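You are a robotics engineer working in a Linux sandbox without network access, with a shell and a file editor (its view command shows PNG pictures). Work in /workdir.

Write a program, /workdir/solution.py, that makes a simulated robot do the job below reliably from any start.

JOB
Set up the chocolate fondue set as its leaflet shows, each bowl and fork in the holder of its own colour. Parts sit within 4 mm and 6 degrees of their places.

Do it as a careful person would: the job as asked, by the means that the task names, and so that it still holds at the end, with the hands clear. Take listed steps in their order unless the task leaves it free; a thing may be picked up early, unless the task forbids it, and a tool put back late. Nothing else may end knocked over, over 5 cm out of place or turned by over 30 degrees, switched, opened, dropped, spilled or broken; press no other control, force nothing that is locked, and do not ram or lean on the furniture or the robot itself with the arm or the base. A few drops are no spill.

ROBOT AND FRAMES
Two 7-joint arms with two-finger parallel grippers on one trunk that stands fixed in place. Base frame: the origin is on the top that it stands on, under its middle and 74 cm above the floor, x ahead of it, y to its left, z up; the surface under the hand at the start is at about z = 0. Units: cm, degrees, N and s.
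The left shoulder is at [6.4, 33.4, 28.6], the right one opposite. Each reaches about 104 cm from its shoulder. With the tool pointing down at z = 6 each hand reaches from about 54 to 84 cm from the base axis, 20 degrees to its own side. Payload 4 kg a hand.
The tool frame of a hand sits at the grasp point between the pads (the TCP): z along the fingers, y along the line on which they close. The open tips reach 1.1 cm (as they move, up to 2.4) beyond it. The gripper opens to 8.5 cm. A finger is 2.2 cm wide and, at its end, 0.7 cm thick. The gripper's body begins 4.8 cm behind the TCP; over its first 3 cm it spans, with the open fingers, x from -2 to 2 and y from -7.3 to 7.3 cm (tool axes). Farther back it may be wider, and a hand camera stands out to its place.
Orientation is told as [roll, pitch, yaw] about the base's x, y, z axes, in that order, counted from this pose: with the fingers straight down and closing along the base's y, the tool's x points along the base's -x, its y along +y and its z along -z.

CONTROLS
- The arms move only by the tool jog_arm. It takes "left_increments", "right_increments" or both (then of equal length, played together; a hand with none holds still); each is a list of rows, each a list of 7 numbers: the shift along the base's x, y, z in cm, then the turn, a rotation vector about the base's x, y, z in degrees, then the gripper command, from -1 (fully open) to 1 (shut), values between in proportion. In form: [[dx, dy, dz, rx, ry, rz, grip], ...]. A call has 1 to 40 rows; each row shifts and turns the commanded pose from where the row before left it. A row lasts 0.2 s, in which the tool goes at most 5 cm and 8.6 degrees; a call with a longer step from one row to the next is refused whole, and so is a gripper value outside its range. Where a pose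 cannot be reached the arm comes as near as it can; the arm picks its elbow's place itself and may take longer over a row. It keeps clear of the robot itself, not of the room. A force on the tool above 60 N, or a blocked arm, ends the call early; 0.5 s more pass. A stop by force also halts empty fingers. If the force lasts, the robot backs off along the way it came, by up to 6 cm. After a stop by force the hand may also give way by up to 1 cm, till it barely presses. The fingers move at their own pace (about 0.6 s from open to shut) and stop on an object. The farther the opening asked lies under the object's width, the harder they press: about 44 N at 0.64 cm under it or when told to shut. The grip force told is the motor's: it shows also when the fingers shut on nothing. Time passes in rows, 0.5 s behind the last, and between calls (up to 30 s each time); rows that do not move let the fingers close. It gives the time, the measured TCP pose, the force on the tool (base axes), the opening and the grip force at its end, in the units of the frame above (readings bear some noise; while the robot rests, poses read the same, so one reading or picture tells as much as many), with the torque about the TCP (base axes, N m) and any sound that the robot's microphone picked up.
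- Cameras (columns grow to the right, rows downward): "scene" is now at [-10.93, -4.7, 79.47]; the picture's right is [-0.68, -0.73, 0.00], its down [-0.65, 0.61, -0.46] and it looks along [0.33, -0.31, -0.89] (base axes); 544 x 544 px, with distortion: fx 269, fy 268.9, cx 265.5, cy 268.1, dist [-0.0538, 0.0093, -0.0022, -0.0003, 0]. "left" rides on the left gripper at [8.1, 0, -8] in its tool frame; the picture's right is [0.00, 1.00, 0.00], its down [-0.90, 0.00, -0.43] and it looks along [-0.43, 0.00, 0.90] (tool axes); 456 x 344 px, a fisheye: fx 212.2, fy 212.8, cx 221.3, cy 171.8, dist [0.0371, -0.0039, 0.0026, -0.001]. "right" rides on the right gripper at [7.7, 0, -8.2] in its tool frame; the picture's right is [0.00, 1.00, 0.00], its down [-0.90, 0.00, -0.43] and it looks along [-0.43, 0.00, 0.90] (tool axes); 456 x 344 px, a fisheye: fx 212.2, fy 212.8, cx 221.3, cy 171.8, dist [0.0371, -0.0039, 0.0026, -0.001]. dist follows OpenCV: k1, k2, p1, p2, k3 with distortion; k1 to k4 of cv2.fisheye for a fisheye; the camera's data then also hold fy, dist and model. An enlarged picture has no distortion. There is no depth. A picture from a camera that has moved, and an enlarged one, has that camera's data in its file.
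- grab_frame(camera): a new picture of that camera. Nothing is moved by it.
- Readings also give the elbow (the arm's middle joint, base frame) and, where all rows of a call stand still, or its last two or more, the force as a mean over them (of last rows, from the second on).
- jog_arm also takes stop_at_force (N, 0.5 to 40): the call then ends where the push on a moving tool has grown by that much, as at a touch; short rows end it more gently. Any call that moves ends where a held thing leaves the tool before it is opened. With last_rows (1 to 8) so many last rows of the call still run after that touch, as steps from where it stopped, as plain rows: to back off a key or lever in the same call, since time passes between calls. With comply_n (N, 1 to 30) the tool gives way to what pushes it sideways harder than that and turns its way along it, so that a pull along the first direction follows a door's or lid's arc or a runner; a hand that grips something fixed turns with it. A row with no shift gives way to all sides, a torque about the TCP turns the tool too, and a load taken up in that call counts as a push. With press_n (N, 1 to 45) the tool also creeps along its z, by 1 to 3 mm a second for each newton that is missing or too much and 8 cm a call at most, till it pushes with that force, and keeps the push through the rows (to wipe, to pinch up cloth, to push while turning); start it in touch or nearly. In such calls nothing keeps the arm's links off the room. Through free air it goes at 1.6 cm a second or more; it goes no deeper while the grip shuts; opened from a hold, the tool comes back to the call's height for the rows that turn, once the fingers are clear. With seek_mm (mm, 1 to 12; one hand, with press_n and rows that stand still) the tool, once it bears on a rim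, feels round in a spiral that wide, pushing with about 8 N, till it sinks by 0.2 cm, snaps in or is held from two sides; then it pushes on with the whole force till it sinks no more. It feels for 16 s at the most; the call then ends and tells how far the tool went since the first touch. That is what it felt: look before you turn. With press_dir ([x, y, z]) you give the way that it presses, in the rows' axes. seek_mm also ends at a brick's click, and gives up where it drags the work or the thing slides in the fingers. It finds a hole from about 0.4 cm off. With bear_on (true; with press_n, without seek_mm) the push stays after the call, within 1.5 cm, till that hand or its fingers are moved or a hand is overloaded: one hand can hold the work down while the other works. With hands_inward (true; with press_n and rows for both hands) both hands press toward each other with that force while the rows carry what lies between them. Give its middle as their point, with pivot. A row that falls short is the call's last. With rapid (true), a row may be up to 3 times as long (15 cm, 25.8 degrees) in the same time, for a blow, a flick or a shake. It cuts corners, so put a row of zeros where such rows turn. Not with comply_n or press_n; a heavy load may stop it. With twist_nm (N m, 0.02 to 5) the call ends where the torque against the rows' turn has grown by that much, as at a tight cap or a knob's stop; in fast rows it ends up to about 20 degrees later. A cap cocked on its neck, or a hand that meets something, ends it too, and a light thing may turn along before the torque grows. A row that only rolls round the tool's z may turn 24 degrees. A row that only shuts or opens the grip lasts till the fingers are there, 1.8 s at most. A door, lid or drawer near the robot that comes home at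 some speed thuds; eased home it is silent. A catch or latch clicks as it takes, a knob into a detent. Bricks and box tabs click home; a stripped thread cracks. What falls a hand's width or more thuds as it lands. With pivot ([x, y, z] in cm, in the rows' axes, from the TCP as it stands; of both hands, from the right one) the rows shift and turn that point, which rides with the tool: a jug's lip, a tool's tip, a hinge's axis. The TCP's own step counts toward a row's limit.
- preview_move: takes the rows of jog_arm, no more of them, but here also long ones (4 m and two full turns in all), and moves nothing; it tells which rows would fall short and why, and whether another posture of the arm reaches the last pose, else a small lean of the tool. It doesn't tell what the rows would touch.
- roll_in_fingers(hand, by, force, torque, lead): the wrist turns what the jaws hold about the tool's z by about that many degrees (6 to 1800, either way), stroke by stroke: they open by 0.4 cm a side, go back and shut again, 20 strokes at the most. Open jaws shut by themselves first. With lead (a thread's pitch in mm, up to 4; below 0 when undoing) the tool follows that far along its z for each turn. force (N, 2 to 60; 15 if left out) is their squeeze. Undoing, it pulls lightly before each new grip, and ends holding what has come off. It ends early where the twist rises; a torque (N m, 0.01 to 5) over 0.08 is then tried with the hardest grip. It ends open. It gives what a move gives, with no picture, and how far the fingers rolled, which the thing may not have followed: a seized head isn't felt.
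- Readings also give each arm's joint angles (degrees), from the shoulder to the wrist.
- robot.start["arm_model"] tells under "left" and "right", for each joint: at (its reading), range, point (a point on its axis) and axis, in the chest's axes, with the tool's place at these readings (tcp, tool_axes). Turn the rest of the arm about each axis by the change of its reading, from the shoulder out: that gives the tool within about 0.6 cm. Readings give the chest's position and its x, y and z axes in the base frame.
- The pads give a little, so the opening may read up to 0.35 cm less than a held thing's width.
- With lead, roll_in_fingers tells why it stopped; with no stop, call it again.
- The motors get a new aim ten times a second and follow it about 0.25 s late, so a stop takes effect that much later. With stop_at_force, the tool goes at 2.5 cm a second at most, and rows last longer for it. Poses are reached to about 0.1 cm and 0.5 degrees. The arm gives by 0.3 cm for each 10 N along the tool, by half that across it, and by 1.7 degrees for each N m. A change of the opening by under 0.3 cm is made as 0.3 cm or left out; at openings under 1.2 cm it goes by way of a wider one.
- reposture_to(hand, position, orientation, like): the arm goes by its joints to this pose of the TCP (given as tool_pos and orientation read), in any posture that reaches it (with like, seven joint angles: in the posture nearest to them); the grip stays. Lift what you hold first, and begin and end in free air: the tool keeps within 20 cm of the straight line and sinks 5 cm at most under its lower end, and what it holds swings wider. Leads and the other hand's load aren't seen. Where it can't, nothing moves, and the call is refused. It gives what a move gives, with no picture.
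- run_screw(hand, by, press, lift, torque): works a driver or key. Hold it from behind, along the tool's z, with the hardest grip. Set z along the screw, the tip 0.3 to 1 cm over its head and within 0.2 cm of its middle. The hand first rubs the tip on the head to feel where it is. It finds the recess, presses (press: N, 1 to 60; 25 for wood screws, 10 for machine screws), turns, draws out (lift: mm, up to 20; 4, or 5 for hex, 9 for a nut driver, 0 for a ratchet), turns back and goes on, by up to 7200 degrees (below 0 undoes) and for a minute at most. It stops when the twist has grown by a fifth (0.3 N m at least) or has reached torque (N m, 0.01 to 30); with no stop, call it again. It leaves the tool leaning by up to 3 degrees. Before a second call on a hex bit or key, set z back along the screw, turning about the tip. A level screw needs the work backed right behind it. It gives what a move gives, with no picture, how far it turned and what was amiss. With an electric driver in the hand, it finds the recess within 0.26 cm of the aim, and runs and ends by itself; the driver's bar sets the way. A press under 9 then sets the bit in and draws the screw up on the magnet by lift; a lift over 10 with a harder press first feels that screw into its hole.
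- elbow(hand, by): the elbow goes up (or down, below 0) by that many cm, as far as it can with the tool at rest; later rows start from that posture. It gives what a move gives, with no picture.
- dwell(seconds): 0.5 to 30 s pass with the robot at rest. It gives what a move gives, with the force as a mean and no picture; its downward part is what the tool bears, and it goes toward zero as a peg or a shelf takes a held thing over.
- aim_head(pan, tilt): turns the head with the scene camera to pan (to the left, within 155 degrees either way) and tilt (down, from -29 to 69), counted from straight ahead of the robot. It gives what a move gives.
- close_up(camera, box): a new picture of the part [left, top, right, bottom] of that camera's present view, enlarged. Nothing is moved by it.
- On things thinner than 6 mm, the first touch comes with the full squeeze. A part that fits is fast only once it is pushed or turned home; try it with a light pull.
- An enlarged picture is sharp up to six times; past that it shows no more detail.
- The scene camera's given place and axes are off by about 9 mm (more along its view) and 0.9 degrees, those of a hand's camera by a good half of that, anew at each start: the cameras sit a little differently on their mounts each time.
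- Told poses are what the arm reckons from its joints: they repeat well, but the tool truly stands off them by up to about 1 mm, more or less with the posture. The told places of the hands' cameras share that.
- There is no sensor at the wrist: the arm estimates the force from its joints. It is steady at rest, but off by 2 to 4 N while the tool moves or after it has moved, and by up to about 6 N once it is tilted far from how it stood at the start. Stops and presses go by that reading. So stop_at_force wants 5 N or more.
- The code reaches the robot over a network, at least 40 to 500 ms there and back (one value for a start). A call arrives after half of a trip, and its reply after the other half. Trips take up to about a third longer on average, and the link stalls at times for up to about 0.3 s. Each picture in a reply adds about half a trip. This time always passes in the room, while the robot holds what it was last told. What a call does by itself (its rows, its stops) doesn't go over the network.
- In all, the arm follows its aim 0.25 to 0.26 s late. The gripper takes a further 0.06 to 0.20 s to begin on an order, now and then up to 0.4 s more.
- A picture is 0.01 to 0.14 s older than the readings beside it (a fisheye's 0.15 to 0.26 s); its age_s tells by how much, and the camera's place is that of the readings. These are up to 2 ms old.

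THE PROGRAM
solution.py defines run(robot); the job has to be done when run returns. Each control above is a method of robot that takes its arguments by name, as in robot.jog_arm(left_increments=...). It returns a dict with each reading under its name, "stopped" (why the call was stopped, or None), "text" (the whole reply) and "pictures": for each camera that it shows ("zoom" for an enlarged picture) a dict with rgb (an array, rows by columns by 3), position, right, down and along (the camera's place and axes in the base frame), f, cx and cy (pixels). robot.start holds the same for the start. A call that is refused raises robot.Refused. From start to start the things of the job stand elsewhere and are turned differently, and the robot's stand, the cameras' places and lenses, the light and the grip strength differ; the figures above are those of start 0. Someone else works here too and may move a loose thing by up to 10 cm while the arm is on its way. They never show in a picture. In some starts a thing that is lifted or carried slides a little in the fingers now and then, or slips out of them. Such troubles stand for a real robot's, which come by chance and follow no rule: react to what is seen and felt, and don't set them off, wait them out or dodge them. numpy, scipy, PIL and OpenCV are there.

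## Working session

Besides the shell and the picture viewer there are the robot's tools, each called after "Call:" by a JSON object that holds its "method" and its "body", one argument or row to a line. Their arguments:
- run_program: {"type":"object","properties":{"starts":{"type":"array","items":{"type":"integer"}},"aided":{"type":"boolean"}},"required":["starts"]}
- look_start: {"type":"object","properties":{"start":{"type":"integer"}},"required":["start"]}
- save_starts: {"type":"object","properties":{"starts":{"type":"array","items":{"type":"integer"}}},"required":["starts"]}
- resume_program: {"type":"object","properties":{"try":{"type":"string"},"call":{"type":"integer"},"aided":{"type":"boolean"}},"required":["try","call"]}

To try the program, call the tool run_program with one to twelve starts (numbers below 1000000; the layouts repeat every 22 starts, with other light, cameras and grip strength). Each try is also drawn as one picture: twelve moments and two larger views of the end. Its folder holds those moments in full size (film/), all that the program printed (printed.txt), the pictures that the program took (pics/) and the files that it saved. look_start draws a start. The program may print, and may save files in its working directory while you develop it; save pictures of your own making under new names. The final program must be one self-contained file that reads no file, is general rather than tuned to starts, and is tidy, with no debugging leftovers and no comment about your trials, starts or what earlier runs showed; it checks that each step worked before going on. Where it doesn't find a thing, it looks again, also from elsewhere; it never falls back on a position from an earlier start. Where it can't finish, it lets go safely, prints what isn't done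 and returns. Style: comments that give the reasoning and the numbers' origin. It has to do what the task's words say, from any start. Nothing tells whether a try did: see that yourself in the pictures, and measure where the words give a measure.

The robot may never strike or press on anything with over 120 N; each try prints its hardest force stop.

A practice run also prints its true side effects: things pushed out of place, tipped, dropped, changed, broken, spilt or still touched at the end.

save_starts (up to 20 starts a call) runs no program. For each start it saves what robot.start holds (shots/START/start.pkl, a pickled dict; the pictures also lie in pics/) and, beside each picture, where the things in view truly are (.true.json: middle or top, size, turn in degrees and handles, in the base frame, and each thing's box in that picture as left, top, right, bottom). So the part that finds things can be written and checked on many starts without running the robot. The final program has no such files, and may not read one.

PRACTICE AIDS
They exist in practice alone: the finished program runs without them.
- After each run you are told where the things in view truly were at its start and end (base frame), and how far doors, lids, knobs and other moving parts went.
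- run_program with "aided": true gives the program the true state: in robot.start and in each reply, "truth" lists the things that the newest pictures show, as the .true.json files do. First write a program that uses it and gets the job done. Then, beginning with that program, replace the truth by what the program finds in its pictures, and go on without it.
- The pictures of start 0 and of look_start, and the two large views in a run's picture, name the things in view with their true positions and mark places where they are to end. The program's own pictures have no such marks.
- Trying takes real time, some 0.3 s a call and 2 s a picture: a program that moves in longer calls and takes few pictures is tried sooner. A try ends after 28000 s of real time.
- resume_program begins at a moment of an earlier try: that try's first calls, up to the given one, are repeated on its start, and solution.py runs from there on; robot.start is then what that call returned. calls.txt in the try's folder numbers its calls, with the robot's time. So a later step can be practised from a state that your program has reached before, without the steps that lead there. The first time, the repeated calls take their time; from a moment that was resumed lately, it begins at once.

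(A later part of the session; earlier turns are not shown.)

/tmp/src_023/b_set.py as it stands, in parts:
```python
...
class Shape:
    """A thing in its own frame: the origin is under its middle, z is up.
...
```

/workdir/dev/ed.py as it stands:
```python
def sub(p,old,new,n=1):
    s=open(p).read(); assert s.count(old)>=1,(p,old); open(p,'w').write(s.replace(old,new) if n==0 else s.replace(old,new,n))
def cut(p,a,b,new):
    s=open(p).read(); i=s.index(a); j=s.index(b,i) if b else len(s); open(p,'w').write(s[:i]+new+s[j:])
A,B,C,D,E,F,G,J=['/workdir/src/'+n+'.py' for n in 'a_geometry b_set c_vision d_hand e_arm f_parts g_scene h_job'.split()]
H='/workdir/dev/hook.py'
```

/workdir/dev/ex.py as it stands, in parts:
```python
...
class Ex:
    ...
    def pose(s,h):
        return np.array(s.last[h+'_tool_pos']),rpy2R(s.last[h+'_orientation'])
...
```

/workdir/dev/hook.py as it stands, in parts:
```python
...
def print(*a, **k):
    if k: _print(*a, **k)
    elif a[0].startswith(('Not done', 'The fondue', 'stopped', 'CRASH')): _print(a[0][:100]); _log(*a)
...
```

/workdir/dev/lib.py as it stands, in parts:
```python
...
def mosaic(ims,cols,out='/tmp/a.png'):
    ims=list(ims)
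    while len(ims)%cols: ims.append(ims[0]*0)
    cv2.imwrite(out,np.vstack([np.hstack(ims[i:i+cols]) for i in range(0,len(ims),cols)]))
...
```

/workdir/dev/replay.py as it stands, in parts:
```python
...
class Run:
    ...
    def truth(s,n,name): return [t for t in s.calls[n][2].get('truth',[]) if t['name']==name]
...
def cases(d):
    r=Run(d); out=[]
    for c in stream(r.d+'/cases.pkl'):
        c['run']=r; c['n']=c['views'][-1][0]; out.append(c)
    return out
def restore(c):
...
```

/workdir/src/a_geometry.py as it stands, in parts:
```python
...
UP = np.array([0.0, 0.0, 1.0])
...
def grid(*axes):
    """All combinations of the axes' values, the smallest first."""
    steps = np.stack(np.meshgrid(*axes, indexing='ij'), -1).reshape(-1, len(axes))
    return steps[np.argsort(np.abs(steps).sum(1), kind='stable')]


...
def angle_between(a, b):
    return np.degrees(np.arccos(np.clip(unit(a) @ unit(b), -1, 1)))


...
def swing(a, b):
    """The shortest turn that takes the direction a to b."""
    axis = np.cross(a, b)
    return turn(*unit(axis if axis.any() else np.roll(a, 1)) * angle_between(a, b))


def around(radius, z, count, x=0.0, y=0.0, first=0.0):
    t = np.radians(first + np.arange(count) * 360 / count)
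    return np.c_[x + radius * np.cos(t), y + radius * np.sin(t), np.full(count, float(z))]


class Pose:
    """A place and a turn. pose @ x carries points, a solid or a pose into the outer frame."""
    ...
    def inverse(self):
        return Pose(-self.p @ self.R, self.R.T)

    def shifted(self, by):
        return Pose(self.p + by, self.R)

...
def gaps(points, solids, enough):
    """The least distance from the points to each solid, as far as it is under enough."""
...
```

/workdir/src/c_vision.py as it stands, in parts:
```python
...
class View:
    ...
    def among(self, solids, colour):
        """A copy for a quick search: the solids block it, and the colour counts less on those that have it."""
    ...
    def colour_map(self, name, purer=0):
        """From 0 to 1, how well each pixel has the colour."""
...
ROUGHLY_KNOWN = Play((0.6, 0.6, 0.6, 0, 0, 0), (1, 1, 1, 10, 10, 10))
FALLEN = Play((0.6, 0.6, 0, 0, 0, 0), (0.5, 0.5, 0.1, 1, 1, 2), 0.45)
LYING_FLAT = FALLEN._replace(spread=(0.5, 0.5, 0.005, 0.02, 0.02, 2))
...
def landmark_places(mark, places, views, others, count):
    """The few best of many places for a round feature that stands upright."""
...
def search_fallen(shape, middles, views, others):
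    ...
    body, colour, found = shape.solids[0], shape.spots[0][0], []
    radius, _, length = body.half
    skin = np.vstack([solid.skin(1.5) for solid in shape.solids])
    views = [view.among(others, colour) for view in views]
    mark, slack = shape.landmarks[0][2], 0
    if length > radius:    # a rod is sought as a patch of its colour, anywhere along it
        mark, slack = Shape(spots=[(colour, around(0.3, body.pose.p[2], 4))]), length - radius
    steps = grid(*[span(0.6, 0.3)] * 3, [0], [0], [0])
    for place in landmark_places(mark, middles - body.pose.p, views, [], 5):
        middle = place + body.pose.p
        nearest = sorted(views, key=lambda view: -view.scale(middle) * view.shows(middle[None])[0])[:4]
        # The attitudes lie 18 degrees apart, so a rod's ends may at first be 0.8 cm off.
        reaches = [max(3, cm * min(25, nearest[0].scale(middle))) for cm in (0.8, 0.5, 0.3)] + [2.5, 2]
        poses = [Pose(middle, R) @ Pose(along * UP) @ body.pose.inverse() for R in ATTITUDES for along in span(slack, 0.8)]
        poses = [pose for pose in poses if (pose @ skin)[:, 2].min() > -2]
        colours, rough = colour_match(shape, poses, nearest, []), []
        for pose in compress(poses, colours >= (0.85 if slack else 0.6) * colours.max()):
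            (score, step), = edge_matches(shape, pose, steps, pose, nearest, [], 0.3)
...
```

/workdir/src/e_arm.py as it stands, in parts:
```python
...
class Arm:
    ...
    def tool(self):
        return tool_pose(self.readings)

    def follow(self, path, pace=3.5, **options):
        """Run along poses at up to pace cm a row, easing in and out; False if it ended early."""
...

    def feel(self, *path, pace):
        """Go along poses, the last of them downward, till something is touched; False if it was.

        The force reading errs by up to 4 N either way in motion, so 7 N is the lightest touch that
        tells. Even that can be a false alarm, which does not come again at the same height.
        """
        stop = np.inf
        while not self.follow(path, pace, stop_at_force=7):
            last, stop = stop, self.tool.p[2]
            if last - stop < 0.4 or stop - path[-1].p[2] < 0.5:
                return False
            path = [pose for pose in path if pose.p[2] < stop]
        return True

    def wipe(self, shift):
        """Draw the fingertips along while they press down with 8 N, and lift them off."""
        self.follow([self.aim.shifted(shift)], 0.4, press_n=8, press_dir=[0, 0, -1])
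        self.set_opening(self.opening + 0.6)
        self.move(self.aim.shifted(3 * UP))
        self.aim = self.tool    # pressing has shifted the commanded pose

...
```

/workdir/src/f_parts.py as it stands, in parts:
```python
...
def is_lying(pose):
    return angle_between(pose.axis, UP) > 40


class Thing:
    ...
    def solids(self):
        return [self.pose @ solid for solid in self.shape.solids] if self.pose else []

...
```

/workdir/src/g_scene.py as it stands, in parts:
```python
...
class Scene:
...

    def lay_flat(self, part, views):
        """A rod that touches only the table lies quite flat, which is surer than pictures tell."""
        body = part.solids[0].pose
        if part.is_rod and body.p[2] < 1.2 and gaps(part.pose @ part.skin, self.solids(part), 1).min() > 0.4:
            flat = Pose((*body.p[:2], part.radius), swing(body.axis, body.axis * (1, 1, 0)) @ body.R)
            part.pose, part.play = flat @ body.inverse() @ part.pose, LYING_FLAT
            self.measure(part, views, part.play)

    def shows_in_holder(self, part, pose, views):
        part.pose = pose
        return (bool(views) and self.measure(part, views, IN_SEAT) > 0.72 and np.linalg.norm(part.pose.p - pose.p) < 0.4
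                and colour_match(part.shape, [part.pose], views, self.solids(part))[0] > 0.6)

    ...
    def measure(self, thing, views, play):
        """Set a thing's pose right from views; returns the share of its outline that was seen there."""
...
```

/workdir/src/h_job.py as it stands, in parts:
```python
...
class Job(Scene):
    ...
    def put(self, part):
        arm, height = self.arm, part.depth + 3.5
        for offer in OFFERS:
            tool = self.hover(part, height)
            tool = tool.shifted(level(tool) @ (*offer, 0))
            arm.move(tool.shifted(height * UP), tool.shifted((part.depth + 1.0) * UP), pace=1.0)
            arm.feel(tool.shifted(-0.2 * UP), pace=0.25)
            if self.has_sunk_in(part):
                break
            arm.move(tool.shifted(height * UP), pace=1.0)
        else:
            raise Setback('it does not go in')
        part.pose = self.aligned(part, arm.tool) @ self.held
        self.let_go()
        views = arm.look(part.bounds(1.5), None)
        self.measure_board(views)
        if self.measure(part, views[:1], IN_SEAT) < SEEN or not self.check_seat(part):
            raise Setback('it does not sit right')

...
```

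```bash
cd /workdir; sed -n '/== leg 2 #156/,/REFIND leg 2 False/p' runs/025_start16/log.txt | grep -v route | cut -c1-200 | head -60; ls runs/025_start16/dbg | grep leg2 | tr '\n' ' '
```

```text
== leg 2 #156 [ 41.9  -56.03   0.6 ] tilt 90.0 cost 9.9 polar [ 43.51 -41.25   2.88 101.71] lean 27 slant 63 w 1.2 way [0. 0. 1.] cpu 0.7
== leg 2 #156 [ 38.21 -62.55   0.6 ] tilt 90.0 cost 10.3 polar [ 42.73 -33.96   2.88 -85.58] lean 27 slant 63 w 1.2 way [0. 0. 1.] cpu 0.7
    #157 jog 10 rows t=286 [ 38.55 -61.8    9.79] F [-2.4, 0.5, 2.1] w 2.28 q [-81  47 -38  96   2  54 110] 
  measure leg 2 0.79 [ 41.95 -55.98   0.6 ] tilt 90.0 vs truth [ 0.1   0.06 -0.  ] tilt 90 foot -0.3 yaw 90
    #161 jog 1 rows t=289 [ 38.64 -61.68   9.79] F [-1.2, -0.2, 1.3] w 2.28 q [-68  42 -16  97 -17  56 126] 
    #162 jog 15 rows t=293 [ 38.65 -61.73   2.63] F [-2.4, 0.2, 6.9] w 2.28 q [-68  50 -16  98 -16  47 129] 
  measure leg 2 0.08 [ 41.95 -55.98   0.6 ] tilt 90.0 vs truth [-3.5  -6.34 -0.  ] tilt 90 foot -0.3 yaw 90
  !! Setback in take : it is not where it was
    #165 jog 1 rows t=296 [ 38.65 -61.72   2.63] F [-1.2, -0.5, 1.8] w 3.33 q [-68  50 -16  98 -16  47 129] 
    #166 jog 8 rows t=298 [ 38.68 -61.75   9.8 ] F [-1.8, 1.0, 1.3] w 3.33 q [-69  42 -17  97 -16  56 126] 
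    #167 jog 7 rows t=300 [ 38.66 -61.69  19.88] F [-1.5, 1.1, 0.2] w 3.33 q [-70  33 -18  91 -16  70 121] 
    #168 jog 1 rows t=301 [ 38.61 -61.76  19.9 ] F [-1.4, 1.2, 0.4] w 8.52 q [-70  33 -18  91 -16  70 121] 
    #169 jog 27 rows t=307 [ 39.36 -61.51  24.27] F [-1.3, -0.3, -0.9] w 8.52 q [-24  21  23  94  -9  67 -58] 
    #172 jog 13 rows t=312 [ 41.76 -60.69  24.27] F [-0.6, -1.0, 0.3] w 8.52 q [-32  23   8  90  -3  67   4] 
    #175 jog 13 rows t=316 [ 41.84 -58.19  24.2 ] F [-1.1, 0.4, -0.3] w 8.52 q [-40  21  -7  93   3  66  65] 
   cands 0.58 [ 45.41 -49.63   0.53] tilt 88.6; 0.58 [ 45.42 -49.62   0.53] tilt 88.7; 0.58 [ 45.39 -49.68   0.58] tilt 89.0; 0.58 [ 45.41 -49.63   0.54] tilt 88.8;
    #178 jog 20 rows t=327 [ 43.41 -52.05  14.32] F [-0.1, 0.6, -0.2] w 8.52 q [-13  27  20 106 -12  49 -49] 
    #181 jog 20 rows t=333 [ 42.62 -53.57  14.31] F [-0.3, -0.2, 0.7] w 8.52 q [-37  27 -11 105   7  48  55] 
   cands 0.28 [ 45.4  -49.59   0.27] tilt 74.1; 0.28 [ 45.41 -49.59   0.27] tilt 74.3; 0.28 [ 45.41 -49.59   0.27] tilt 74.3; 0.28 [ 45.4  -49.59   0.27] tilt 74.0;
  measure leg 2 0.83 [ 45.41 -49.59   0.27] tilt 74.2 vs truth [0.16 0.1  0.7 ] tilt 90 foot -0.3 yaw -164
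  REFIND leg 2 True #183 [ 45.41 -49.59   0.27] tilt 74.2 [([27.9, -35.7, 5.4], 0), ([43.6, -52.9, 0.6], 90), ([20.2, -9.6, 4.6], 0)] cpu 7.4
== leg 2 #183 [ 45.41 -49.59   0.27] tilt 74.2 cost 5.8 polar [ 42.77 -31.49   3.71  94.37] lean 18 slant 56 w 1.2 way [0. 0. 1.] cpu 0.6
== leg 2 #183 [ 42.12 -56.01   2.32] tilt 105.8 cost 15.5 polar [ 43.06 -26.04   3.18 -91.09] lean 55 slant 52 w 1.2 way [0. 0. 1.] cpu 1.8
    #184 jog 8 rows t=342 [ 42.28 -55.54  10.58] F [-0.7, 0.1, 1.2] w 2.28 q [-65  38 -31 103   1  46 101] 
  measure leg 2 0.74 [ 45.42 -49.65   0.31] tilt 74.3 vs truth [0.06 0.1  0.73] tilt 90 foot -0.3 yaw -166
    #188 jog 1 rows t=346 [ 42.12 -55.47  10.59] F [-0.7, 0.3, 0.2] w 2.28 q [-51  34 -10 105 -16  47 116] 
    #189 jog 15 rows t=349 [ 42.13 -55.42   3.18] F [-1.1, 0.9, 2.4] w 2.28 q [-52  43 -11 107 -17  36 119] 
  measure leg 2 0.74 [ 45.46 -49.61   0.27] tilt 74.0 vs truth [0.12 0.13 0.7 ] tilt 90 foot -0.3 yaw -165
  measure leg 2 0.68 [ 45.43 -49.63   0.33] tilt 74.1 vs truth [0.1  0.1  0.76] tilt 90 foot -0.3 yaw -165
    #192 jog 1 rows t=352 [ 42.14 -55.43   3.21] F [-1.3, 0.1, 2.6] w 1.17 q [-52  43 -11 107 -17  36 119] 
    #193 jog 8 rows t=354 [ 42.13 -55.49  10.7 ] F [-2.0, -0.5, -0.9] w 1.17 q [-51  34  -9 105 -17  47 116] 
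    #194 jog 40 rows t=363 [ 23.   -43.15  13.48] F [-0.8, 2.2, 1.4] w 1.11 q [-33  38  36 120 -29  79   9] 
    #195 jog 7 rows t=365 [ 19.84 -41.19  13.94] F [-1.6, 1.5, 0.6] w 1.17 q [-49  44  40 128 -34  82  16] 
  load 0.83 held [5.46 0.03 5.07] [-0.09 -0.61  0.15] slid [-0.02  0.03  0.21] vs truth [-0.16 -0.62 -0.09] tilt 164 foot 6.6 yaw -133 cpu 0.1
  measure board 0.86 [ 25.35 -40.1   -0.06] tilt 0.1 vs truth [ 0.05 -0.01 -0.06] tilt 0 foot 0.0 yaw 0
  hover errors [0.12 5.03 0.62 0.  ]
    #200 jog 3 rows t=370 [ 19.79 -41.26  11.45] F [-2.9, 2.3, 1.2] w 1.17 q [-67  43  14 128 -29  70   4] 
    #201 jog 13 rows t=372 [ 19.81 -41.14  10.47] F [-1.8, 2.4, 3.8] w 1.11 q [-67  44  14 128 -30  68   5] stopped in row 7 (right hand): the force on the tool changed by as muc
    #202 jog 8 rows t=373 [ 19.81 -41.27  10.46] F [-2.4, 1.1, 2.4] w 0.0 q [-67  44  14 128 -30  68   5] stopped in row 3 (right hand): the force on the tool changed by as muc heard: thud
    #203 jog 4 rows t=374 [ 19.83 -41.06  14.26] F [-2.9, 1.7, 2.0] w 0.0 q [-66  38  16 128 -28  73   2] 
    #204 jog 1 rows t=375 [ 19.84 -41.1   14.22] F [-2.4, 2.3, 1.2] w 0.0 q [-66  38  16 128 -28  73   2] 
  !! Setback in hover : it is not seen in the fingers
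    #208 jog 1 rows t=378 [ 19.84 -41.1   14.22] F [-2.3, 2.3, 1.0] w 0.99 q [-66  38  16 128 -28  73   2] 
    #209 jog 4 rows t=379 [ 19.86 -41.15  20.05] F [-3.1, 0.8, 2.0] w 0.99 q [-65  28  17 126 -25  83  -4] 
    #210 jog 1 rows t=380 [ 19.85 -41.14  20.03] F [-2.9, 0.6, 1.9] w 8.49 q [-65  28  17 126 -25  83  -4] 
    #211 jog 10 rows t=383 [ 19.4  -46.43  23.66] F [-0.5, 0.5, 0.1] w 8.49 q [-45  -6  10 127  -6  66 -39] 
    #214 jog 13 rows t=388 [ 25.86 -42.91  23.69] F [-1.0, -1.5, 0.5] w 8.49 q [-29   1  -2 120   0  68   0] 
    #217 jog 13 rows t=392 [ 24.76 -35.57  23.63] F [-1.1, 0.2, -0.1] w 8.49 q [-14  -6 -15 127   6  66  40] 
   cands 0.06 [ 11.92 -33.51   0.38] tilt 90.0; 0.05 [ 11.2  -35.41   0.41] tilt 91.6; 0.04 [  3.44 -39.32   2.36] tilt 108.1; 0.03 [  4.08 -37.94   0.15] tilt 88.4;
  measure leg 2 0.14 [ 20.15 -40.06   1.53] tilt 0.1 vs truth [ 0.24 -6.27  3.08] tilt 90 foot 1.4 yaw -37
  measure leg 2 0.22 [ 19.36 -14.5    0.8 ] tilt 0.0 vs truth [-0.84 -4.9  -0.05] tilt 0 foot 0.8 yaw -1
  REFIND leg 2 False #219 None [([27.9, -35.7, 5.4], 0), ([19.9, -33.8, 2.2], 90), ([20.2, -9.6, 4.6], 0)] cpu 7.1
098_leg2_m.png 102_leg2_m.png 123_leg2_m.png 126_leg2_m.png 130_leg2_m.png 156_leg2_m.png 160_leg2_m.png 164_leg2_m.png 183_leg2_m.png 187_leg2_m.png 191_leg2_m.png 199_leg2_h.png 219_leg2_m.png 240_leg2_m.png 263_leg2_m.png 289_leg2_m.png 312_leg2_m.png 
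```

```bash
cd /workdir; cat > /tmp/st.py <<'E'
import sys;sys.path.insert(0,'/workdir/dev')
from replay import *
r=Run('025_start16'); ims=[]
for n in (180,183,199,213,216,219):
    ims.append(cv2.resize((255*(r.calls[n][2]['pictures']['zoom']['rgb'][...,::-1]/255)**.7).astype(np.uint8) if 'zoom' in r.calls[n][2].get('pictures',{}) else np.zeros((9,9,3),np.uint8),(456,456)))
mosaic(ims,3)
E
python3 /tmp/st.py; cat /tmp/sf.py
```

```text
import sys;sys.path.insert(0,'/workdir/dev')
from replay import *
NAMES={'pot':'fondue pot','lid':'fondue pot lid'}
def tname(n):
    n=NAMES.get(n,n).replace(' bowl',' dip bowl').replace(' fork',' fondue fork')
    return 'stand leg' if n.startswith('leg') else n
L={'015_start2':[47,95,143,179,270,318,349,385,489,537,585,639,725,773,922,989,1086,1116,1290],'015_start7':[47,95,143,175,211,470,508,574,622,670,725,756,910,946,1249,1297,1333,1640],'017_start10':[369,405,438,457],'017_start11':[330]}
if len(sys.argv)>2: L={d:None for d in sys.argv[2:]}
for d,ns in L.items():
    for c in cases(d):
        if c['kind']!='find_fallen' or ns and c['n'] not in ns or not re.search(sys.argv[1],c['name']+' %d'%c['n']): continue
        T=[t for v in c['views'] for t in c['run'].truth(v[0],tname(c['name']))]
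        T=list({tuple(t['centre']):t for t in T}.values())
        j,t,V=restore(c); t0=time.time()
        places=grid(*(np.arange(*e,0.5) for e in c['args'][0]),np.arange(0.6,18,0.8))
        F=search_fallen(t.shape,places,V,j.solids(t)); h=max(s.pose.p[2]+s.half[2] for s in t.shape.solids)/2
        def e(p):
            if not T: return '?%s'%(p@(h*UP)).round(0)
            x=min(T,key=lambda x:np.linalg.norm(p@(h*UP)-x['centre'])); dist=np.linalg.norm(p@(h*UP)-x['centre']); dt=angle_between(p.axis,UP)-x['tilt']
            return 'ok%.1f/%.0f'%(dist,dt) if dist<1 else 'X%s'%(p@(h*UP)).round(0)
        U=[]
        for m,p in F:
            if all(np.linalg.norm(p.p-q.p)>1 for _,q in U): U.append((m,p))
        print(d[9:],c['n'],c['name'],len(V),'%.0fs'%(time.time()-t0),' '.join('%.2f %s'%(m,e(p)) for m,p in U[:3]),flush=True)
```

View /tmp/a.png

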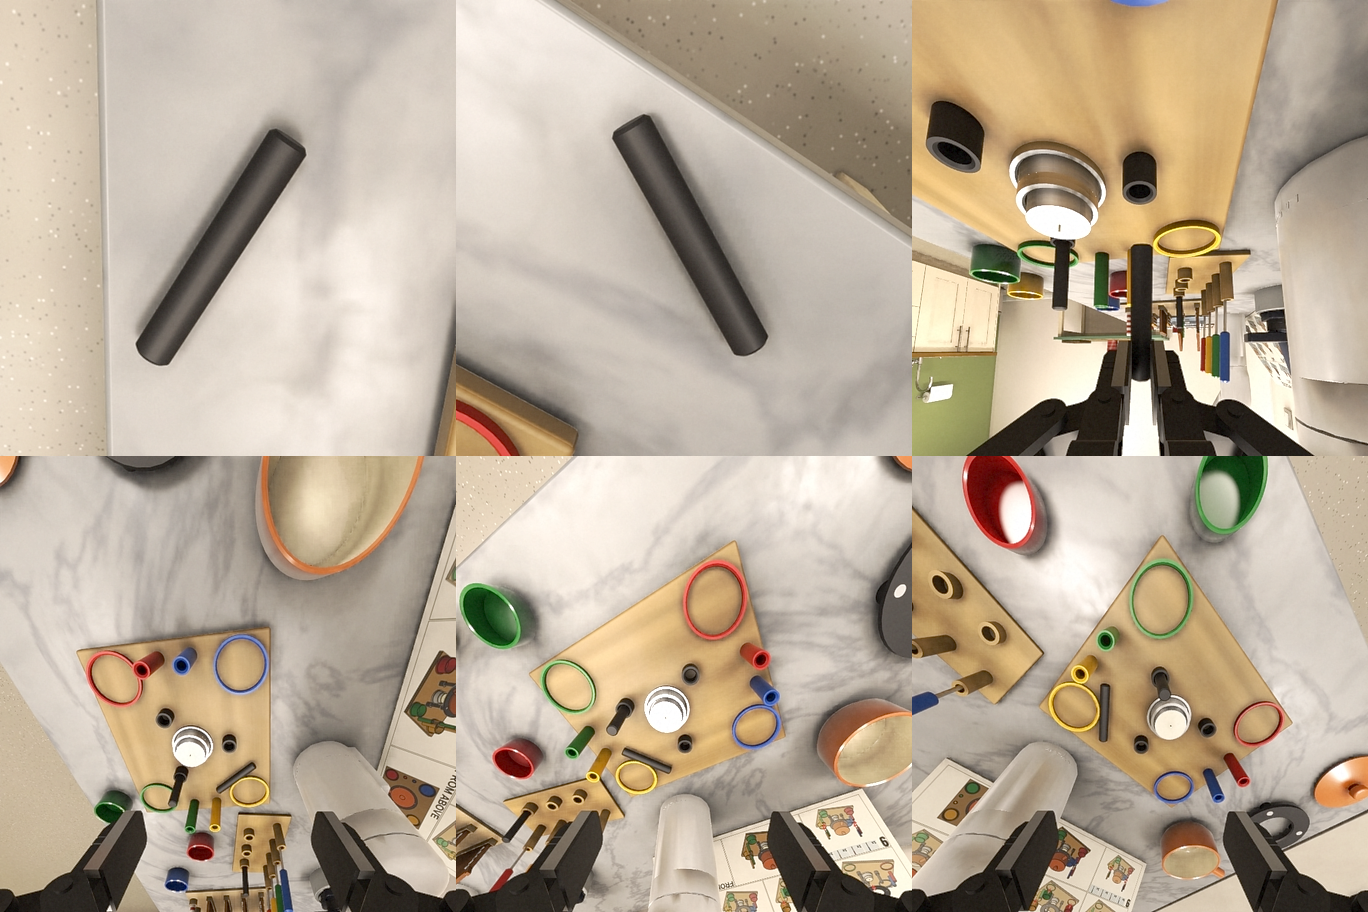

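```bash
cd /workdir; cat > /tmp/st.py <<'E'
import sys;sys.path.insert(0,'/workdir/dev')
from replay import *
c=[c for c in cases('025_start16') if c['kind']=='find_fallen' and c['n']==219][0]; j,t,V=restore(c)
others=j.solids(t); W=[v.among(others,'black') for v in V]
places=grid(*(np.arange(*e,0.5) for e in c['args'][0]),np.arange(0.6,18,0.8))
mark=Shape(spots=[('black',around(0.3,0,4))])
print(np.array(landmark_places(mark,places,W,[],12)))
ims=[cv2.cvtColor(cv2.resize((255*np.clip(v.colour_map('black'),0,1)).astype(np.uint8),(456,456)),cv2.COLOR_GRAY2BGR) for v in V]
for v in W:
    im=cv2.cvtColor((255*np.clip(v.maps['black'],0,1)).astype(np.uint8),cv2.COLOR_GRAY2BGR); im[...,2]=np.where(v.free_depth<25,128,im[...,2]); ims.append(cv2.resize(im,(456,456)))
mosaic(ims,3)
E
python3 /tmp/st.py
```

```text
[[  5.11 -38.55   1.4 ]
 [  7.11 -38.05   0.6 ]
 [  8.61 -37.55   0.6 ]
 [  9.11 -38.55   2.2 ]
 [  7.11 -39.05   2.2 ]
 [ 18.61 -34.55   2.2 ]
 [ 20.61 -33.55   2.2 ]
 [ 17.11 -35.55   2.2 ]
 [ 22.61 -32.05   2.2 ]
 [ 10.11 -36.55   0.6 ]
 [ 10.61 -38.55   3.  ]
 [  3.61 -39.05   0.6 ]]
```

View /tmp/a.png

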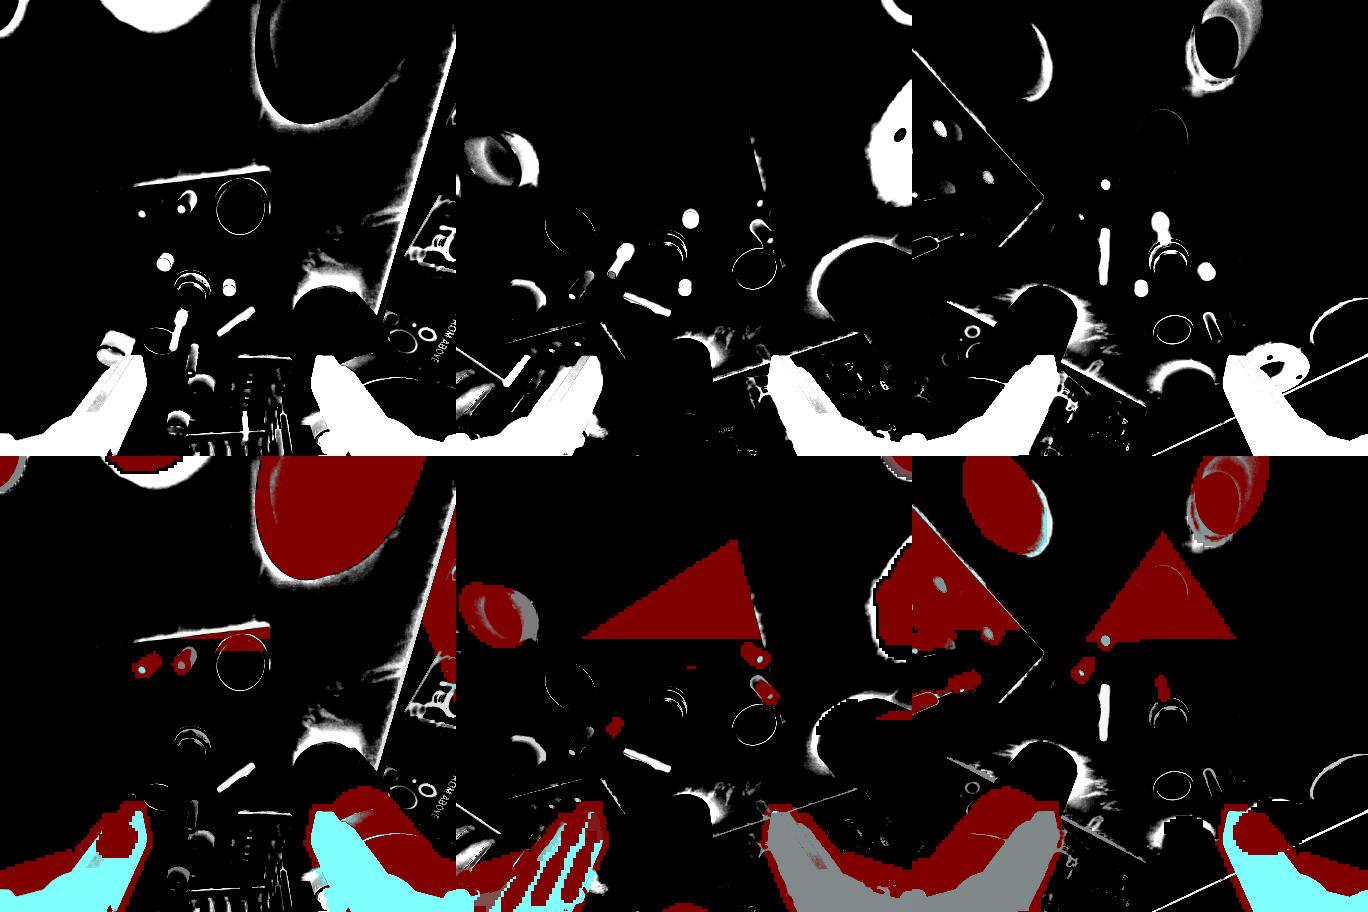

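```bash
cd /workdir; cat > /tmp/e.py <<'E'
import sys;sys.path.insert(0,'dev')
from ed import *
sub(C,"    for place in landmark_places(mark, middles - body.pose.p, views, [], 5):\n","    count = 14 if colour == 'black' else 5    # shadows are black too\n    for place in landmark_places(mark, middles - body.pose.p, views, [], count):\n")
cut(G,"    def lay_flat(","    def shows_in_holder(",'''    def lay_flat(self, part, views):
        """A rod that touches no other thing lies flat on the table, which is surer than pictures tell."""
        seen, body = part.pose, part.solids[0].pose
        if part.is_rod and is_lying(seen) and gaps(seen @ part.skin, self.solids(part), 1).min() > 0.4:
            flat = Pose((*body.p[:2], part.radius), swing(body.axis, body.axis * (1, 1, 0)) @ body.R)
            part.pose, part.play = flat @ body.inverse() @ seen, LYING_FLAT
            if self.measure(part, views, part.play) < part.play.proof:
                part.pose, part.play = seen, FALLEN

''')
cut(E,"    def feel(self","    def wipe(",'''    def touch(self, *path, pace):
        """Go along poses till something is touched; False if it was.

        The force reading errs by up to 4 N either way in motion, so 7 N is the lightest touch that tells.
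        """
        return self.follow(path, pace, stop_at_force=7)

    def feel(self, *path, pace):
        """Like touch, downward, but a stop counts only if it comes again, which a false alarm does not."""
        stop = np.inf
        while not self.touch(*path, pace=pace):
            last, stop = stop, self.tool.p[2]
            if last - stop < 0.4 or stop - path[-1].p[2] < 0.5:
                return False
            path = [pose for pose in path if pose.p[2] < stop]
        return True

''')
sub(J,"arm.feel(tool.shifted(-0.2 * UP), pace=0.25)","arm.touch(tool.shifted(-0.2 * UP), pace=0.25)")
E
python3 /tmp/e.py; python3 /tmp/sf.py 'leg' 025_start16 025_start13 024_start13 024_start15 2>&1 | cut -c1-150
cat > /tmp/st.py <<'E'
import sys;sys.path.insert(0,'/workdir/dev')
from replay import *
for d in ('025_start16','024_start13','024_start15','024_start16','025_start15','019_start12','019_start7'):
  for c in cases(d):
    if c['kind']=='measure' and tuple(c['args'][0])==tuple(ROUGHLY_KNOWN) and ('leg' in c['name'] or 'fork' in c['name']):
        j,t,V=restore(c); s=j.measure(t,V,ROUGHLY_KNOWN); a=angle_between(t.pose.axis,UP); t.play=FALLEN; j.lay_flat(t,V)
        T=c['run'].truth(c['n'],'stand leg' if 'leg' in t.name else t.name.replace(' ',' fondue ')); m=t.pose@((3.75 if 'leg' in t.name else 7.75)*UP)
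        T=T and min(T,key=lambda x:np.linalg.norm(m-x['centre']))
        print(d,c['n'],t.name,'%.2f tilt %.0f'%(s,a),'flat %.2f'%j.measure(t,V,t.play) if t.play is LYING_FLAT else '',T and (m-T['centre'],T['tilt']))
E
python3 /tmp/st.py
```

```text
16 117 leg 2 3 13s 0.43 ok0.1/-1 0.41 ok0.1/-1 0.10 X[ 17. -10.  17.]
16 149 leg 2 3 7s 0.50 ok0.1/-8 0.48 ok0.2/-4 0.16 X[ 29. -53.   1.]
16 177 leg 2 3 8s 0.58 ok0.0/-1 0.48 ok0.3/-13 0.17 X[ 17. -64.   3.]
16 219 leg 2 3 13s 0.43 ok0.1/0 0.39 ok0.1/0 0.06 X[  7. -39.   3.]
16 234 leg 2 8 22s 0.17 X[17.  5.  4.] 0.12 X[  5. -38.   0.] 0.07 X[  5. -38.   1.]
16 255 leg 2 13 23s 0.29 X[ 19. -81.  -0.] 0.15 X[16.  8.  2.] 0.14 X[18.  7.  3.]
16 283 leg 2 5 28s 0.13 X[  5. -38.   0.] 0.09 X[ 13. -67.   1.] 0.08 X[ 14. -66.   1.]
16 304 leg 2 10 27s 0.48 ok0.1/-0 0.29 ok0.1/-0 0.13 X[ 15. -65.   6.]
13 112 leg 2 3 15s 0.49 ok0.2/-0 0.35 ok0.3/-14 0.03 X[ 11. -34.   2.]
13 145 leg 2 3 6s 0.51 ok0.2/-4 0.46 ok0.2/-3 0.03 X[ 23. -21.   3.]
13 168 leg 2 3 13s 0.53 ok0.2/0 0.43 ok0.3/-6 0.07 X[ 13. -36.   3.]
13 200 leg 2 3 18s 0.56 ok0.1/-0 0.47 ok0.5/-15 0.35 ok0.4/11
13 227 leg 2 3 22s 0.55 ok0.2/-1 0.43 ok0.4/-12 0.09 X[ 8. -1.  2.]
13 260 leg 2 3 24s 0.59 ok0.1/-1 0.39 ok0.2/0 0.05 X[ 40. -28.   3.]
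13 293 leg 2 3 24s 0.59 ok0.2/-0 0.39 ok0.3/-0 0.05 X[ 41. -28.   3.]
13 326 leg 2 3 47s 0.23 X[17.  6.  4.] 0.08 X[7. 1. 4.] 0.06 X[ 9. -1.  3.]
13 343 leg 2 8 29s 0.50 ok0.2/-1 0.47 ok0.2/-3 0.20 X[17.  5.  4.]
15 171 leg 2 3 12s 0.44 ok0.2/-3 0.37 ok0.3/-2 0.03 X[ 10. -27.   3.]
15 204 leg 2 3 6s 0.47 ok0.7/-18 0.47 ok0.3/-4 0.17 X[ 32. -31.   1.]
15 237 leg 2 3 9s 0.48 ok0.7/-18 0.47 ok0.2/-1 0.14 X[ 36. -32.   1.]
15 269 leg 2 3 7s 0.51 ok0.2/0 0.38 ok0.3/-0 0.18 X[ 32. -31.   1.]
15 302 leg 2 3 8s 0.47 ok0.2/-2 0.43 ok0.3/-6 0.06 X[ 41. -33.   1.]
15 335 leg 2 3 34s 0.47 ok0.4/-3 0.44 ok0.3/-2
15 352 leg 2 8 30s 0.46 ok0.2/-3 0.44 ok0.2/-2 0.08 X[ 3. -4.  2.]
025_start16 123 leg 2 0.79 tilt 90  (array([ 0.11,  0.08, -0.01]), 90)
025_start16 156 leg 2 0.82 tilt 86 flat 0.84 (array([ 0.06,  0.01, -0.  ]), 90)
025_start16 183 leg 2 0.83 tilt 74 flat 0.81 (array([-0.01,  0.01, -0.  ]), 90)
024_start13 174 leg 2 0.83 tilt 88 flat 0.77 (array([-0.05,  0.16, -0.  ]), 90)
024_start13 206 leg 2 0.84 tilt 90 flat 0.47 (array([-0.06, -0.01, -0.  ]), 90)
024_start13 233 leg 2 0.85 tilt 90 flat 0.80 (array([ 0.01,  0.03, -0.  ]), 90)
024_start13 266 leg 2 0.78 tilt 90 flat 0.78 (array([ 0.17,  0.06, -0.  ]), 90)
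024_start13 299 leg 2 0.80 tilt 90 flat 0.69 (array([ 0.27,  0.08, -0.  ]), 90)
024_start13 350 leg 2 0.82 tilt 84 flat 0.78 (array([-0.04,  0.18, -0.  ]), 90)
024_start15 177 leg 2 0.82 tilt 90  (array([ 0.07, -0.05,  0.06]), 90)
024_start15 210 leg 2 0.85 tilt 89 flat 0.78 (array([ 0.06, -0.15, -0.  ]), 90)
024_start15 243 leg 2 0.80 tilt 88 flat 0.80 (array([0.07, 0.05, 0.  ]), 90)
024_start15 275 leg 2 0.82 tilt 90 flat 0.76 (array([ 0.09, -0.09, -0.  ]), 90)
024_start15 308 leg 2 0.82 tilt 88 flat 0.79 (array([ 0.04, -0.03,  0.  ]), 90)
024_start15 360 leg 2 0.83 tilt 89 flat 0.80 (array([ 0.08, -0.06, -0.  ]), 90)
024_start15 581 blue fork 0.93 tilt 6  []
024_start16 244 leg 2 0.80 tilt 89 flat 0.80 (array([-0.1, -0. , -0. ]), 90)
024_start16 277 leg 2 0.80 tilt 90 flat 0.79 (array([-0.05, -0.06, -0.  ]), 90)
024_start16 304 leg 2 0.81 tilt 90 flat 0.73 (array([ 0.01, -0.1 , -0.  ]), 90)
024_start16 331 leg 2 0.82 tilt 90 flat 0.82 (array([-0.04, -0.04, -0.  ]), 90)
024_start16 363 leg 2 0.77 tilt 90  (array([ 0.14,  0.01, -0.15]), 90)
024_start16 390 leg 2 0.77 tilt 90 flat 0.77 (array([ 0.11,  0.07, -0.  ]), 90)
025_start15 121 leg 2 0.83 tilt 89 flat 0.83 (array([-0.08, -0.04,  0.  ]), 90)
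025_start15 154 leg 2 0.82 tilt 86 flat 0.80 (array([ 0.04, -0.06,  0.  ]), 90)
019_start12 317 blue fork 0.71 tilt 98  []
019_start12 350 blue fork 0.60 tilt 90 flat 0.57 []
019_start12 422 red fork 0.61 tilt 90 flat 0.61 (array([-0.05, -0.02, -0.  ]), 90)
019_start12 457 red fork 0.61 tilt 90 flat 0.56 (array([-0.02,  0.13, -0.  ]), 90)
019_start12 510 yellow fork 0.67 tilt 84  (array([-0.06,  0.1 ,  0.03]), 85)
019_start12 542 yellow fork 0.60 tilt 90 flat 0.63 (array([-0.03,  0.01, -0.  ]), 90)
019_start12 595 green fork 0.60 tilt 93  (array([-0.11,  0.08,  0.17]), 91)
019_start12 613 green fork 0.59 tilt 90  (array([-0.11,  0.12, -0.1 ]), 91)
019_start12 631 green fork 0.57 tilt 92  (array([-0.13,  0.12,  0.05]), 91)
019_start12 649 green fork 0.60 tilt 91  (array([-0.12,  0.13,  0.05]), 91)
019_start12 667 green fork 0.62 tilt 90  (array([-0.1 ,  0.14, -0.04]), 91)
019_start12 685 green fork 0.64 tilt 92  (array([-0.12,  0.11,  0.06]), 91)
019_start7 336 blue fork 0.62 tilt 89  []
019_start7 370 blue fork 0.67 tilt 91 flat 0.61 []
019_start7 417 blue fork 0.93 tilt 6  []
019_start7 469 red fork 0.70 tilt 90  (array([ 0.11,  0.06, -0.09]), 90)
019_start7 502 red fork 0.68 tilt 91 flat 0.50 (array([ 0.05, -0.05, -0.  ]), 90)
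019_start7 565 yellow fork 0.64 tilt 94  (array([ 0.07, -0.06,  0.04]), 92)
019_start7 599 yellow fork 0.57 tilt 91 flat 0.57 (array([-0.02, -0.11, -0.  ]), 90)
019_start7 652 green fork 0.70 tilt 89  (array([ 0.03, -0.01, -0.2 ]), 90)
019_start7 684 green fork 0.56 tilt 100  (array([ 1.03, -0.14,  0.71]), 90)
019_start7 703 green fork 0.48 tilt 93  (array([ 0.46, -0.17,  0.1 ]), 90)
019_start7 723 green fork 0.61 tilt 89  (array([ 0.09, -0.05, -0.12]), 90)
019_start7 741 green fork 0.46 tilt 93  (array([ 0.48, -0.18,  0.1 ]), 90)
019_start7 766 green fork 0.67 tilt 89  (array([ 0.09, -0.04, -0.05]), 90)
```

```bash
cd /workdir && wc -l src/*.py && cat mk.sh && ls runs | tail -20
```

```text
  179 src/a_geometry.py
  147 src/b_set.py
  310 src/c_vision.py
   68 src/d_hand.py
  250 src/e_arm.py
  123 src/f_parts.py
  240 src/g_scene.py
  375 src/h_job.py
 1692 total
#!/bin/sh
cd /workdir; cat src/[a-z]_*.py > solution.py
[ "$1" = final ] || { echo "_FORCE = '$1'"; cat dev/hook.py; } >> solution.py
python3 -m py_compile solution.py && wc -l solution.py
019_start7
020_start12
021_start12
022_start7
023_start13
023_start14
023_start15
023_start16
023_start17
023_start18
023_start19
023_start23
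024_start13
024_start15
024_start16
024_start19
025_start13
025_start15
025_start16
025_start19
```

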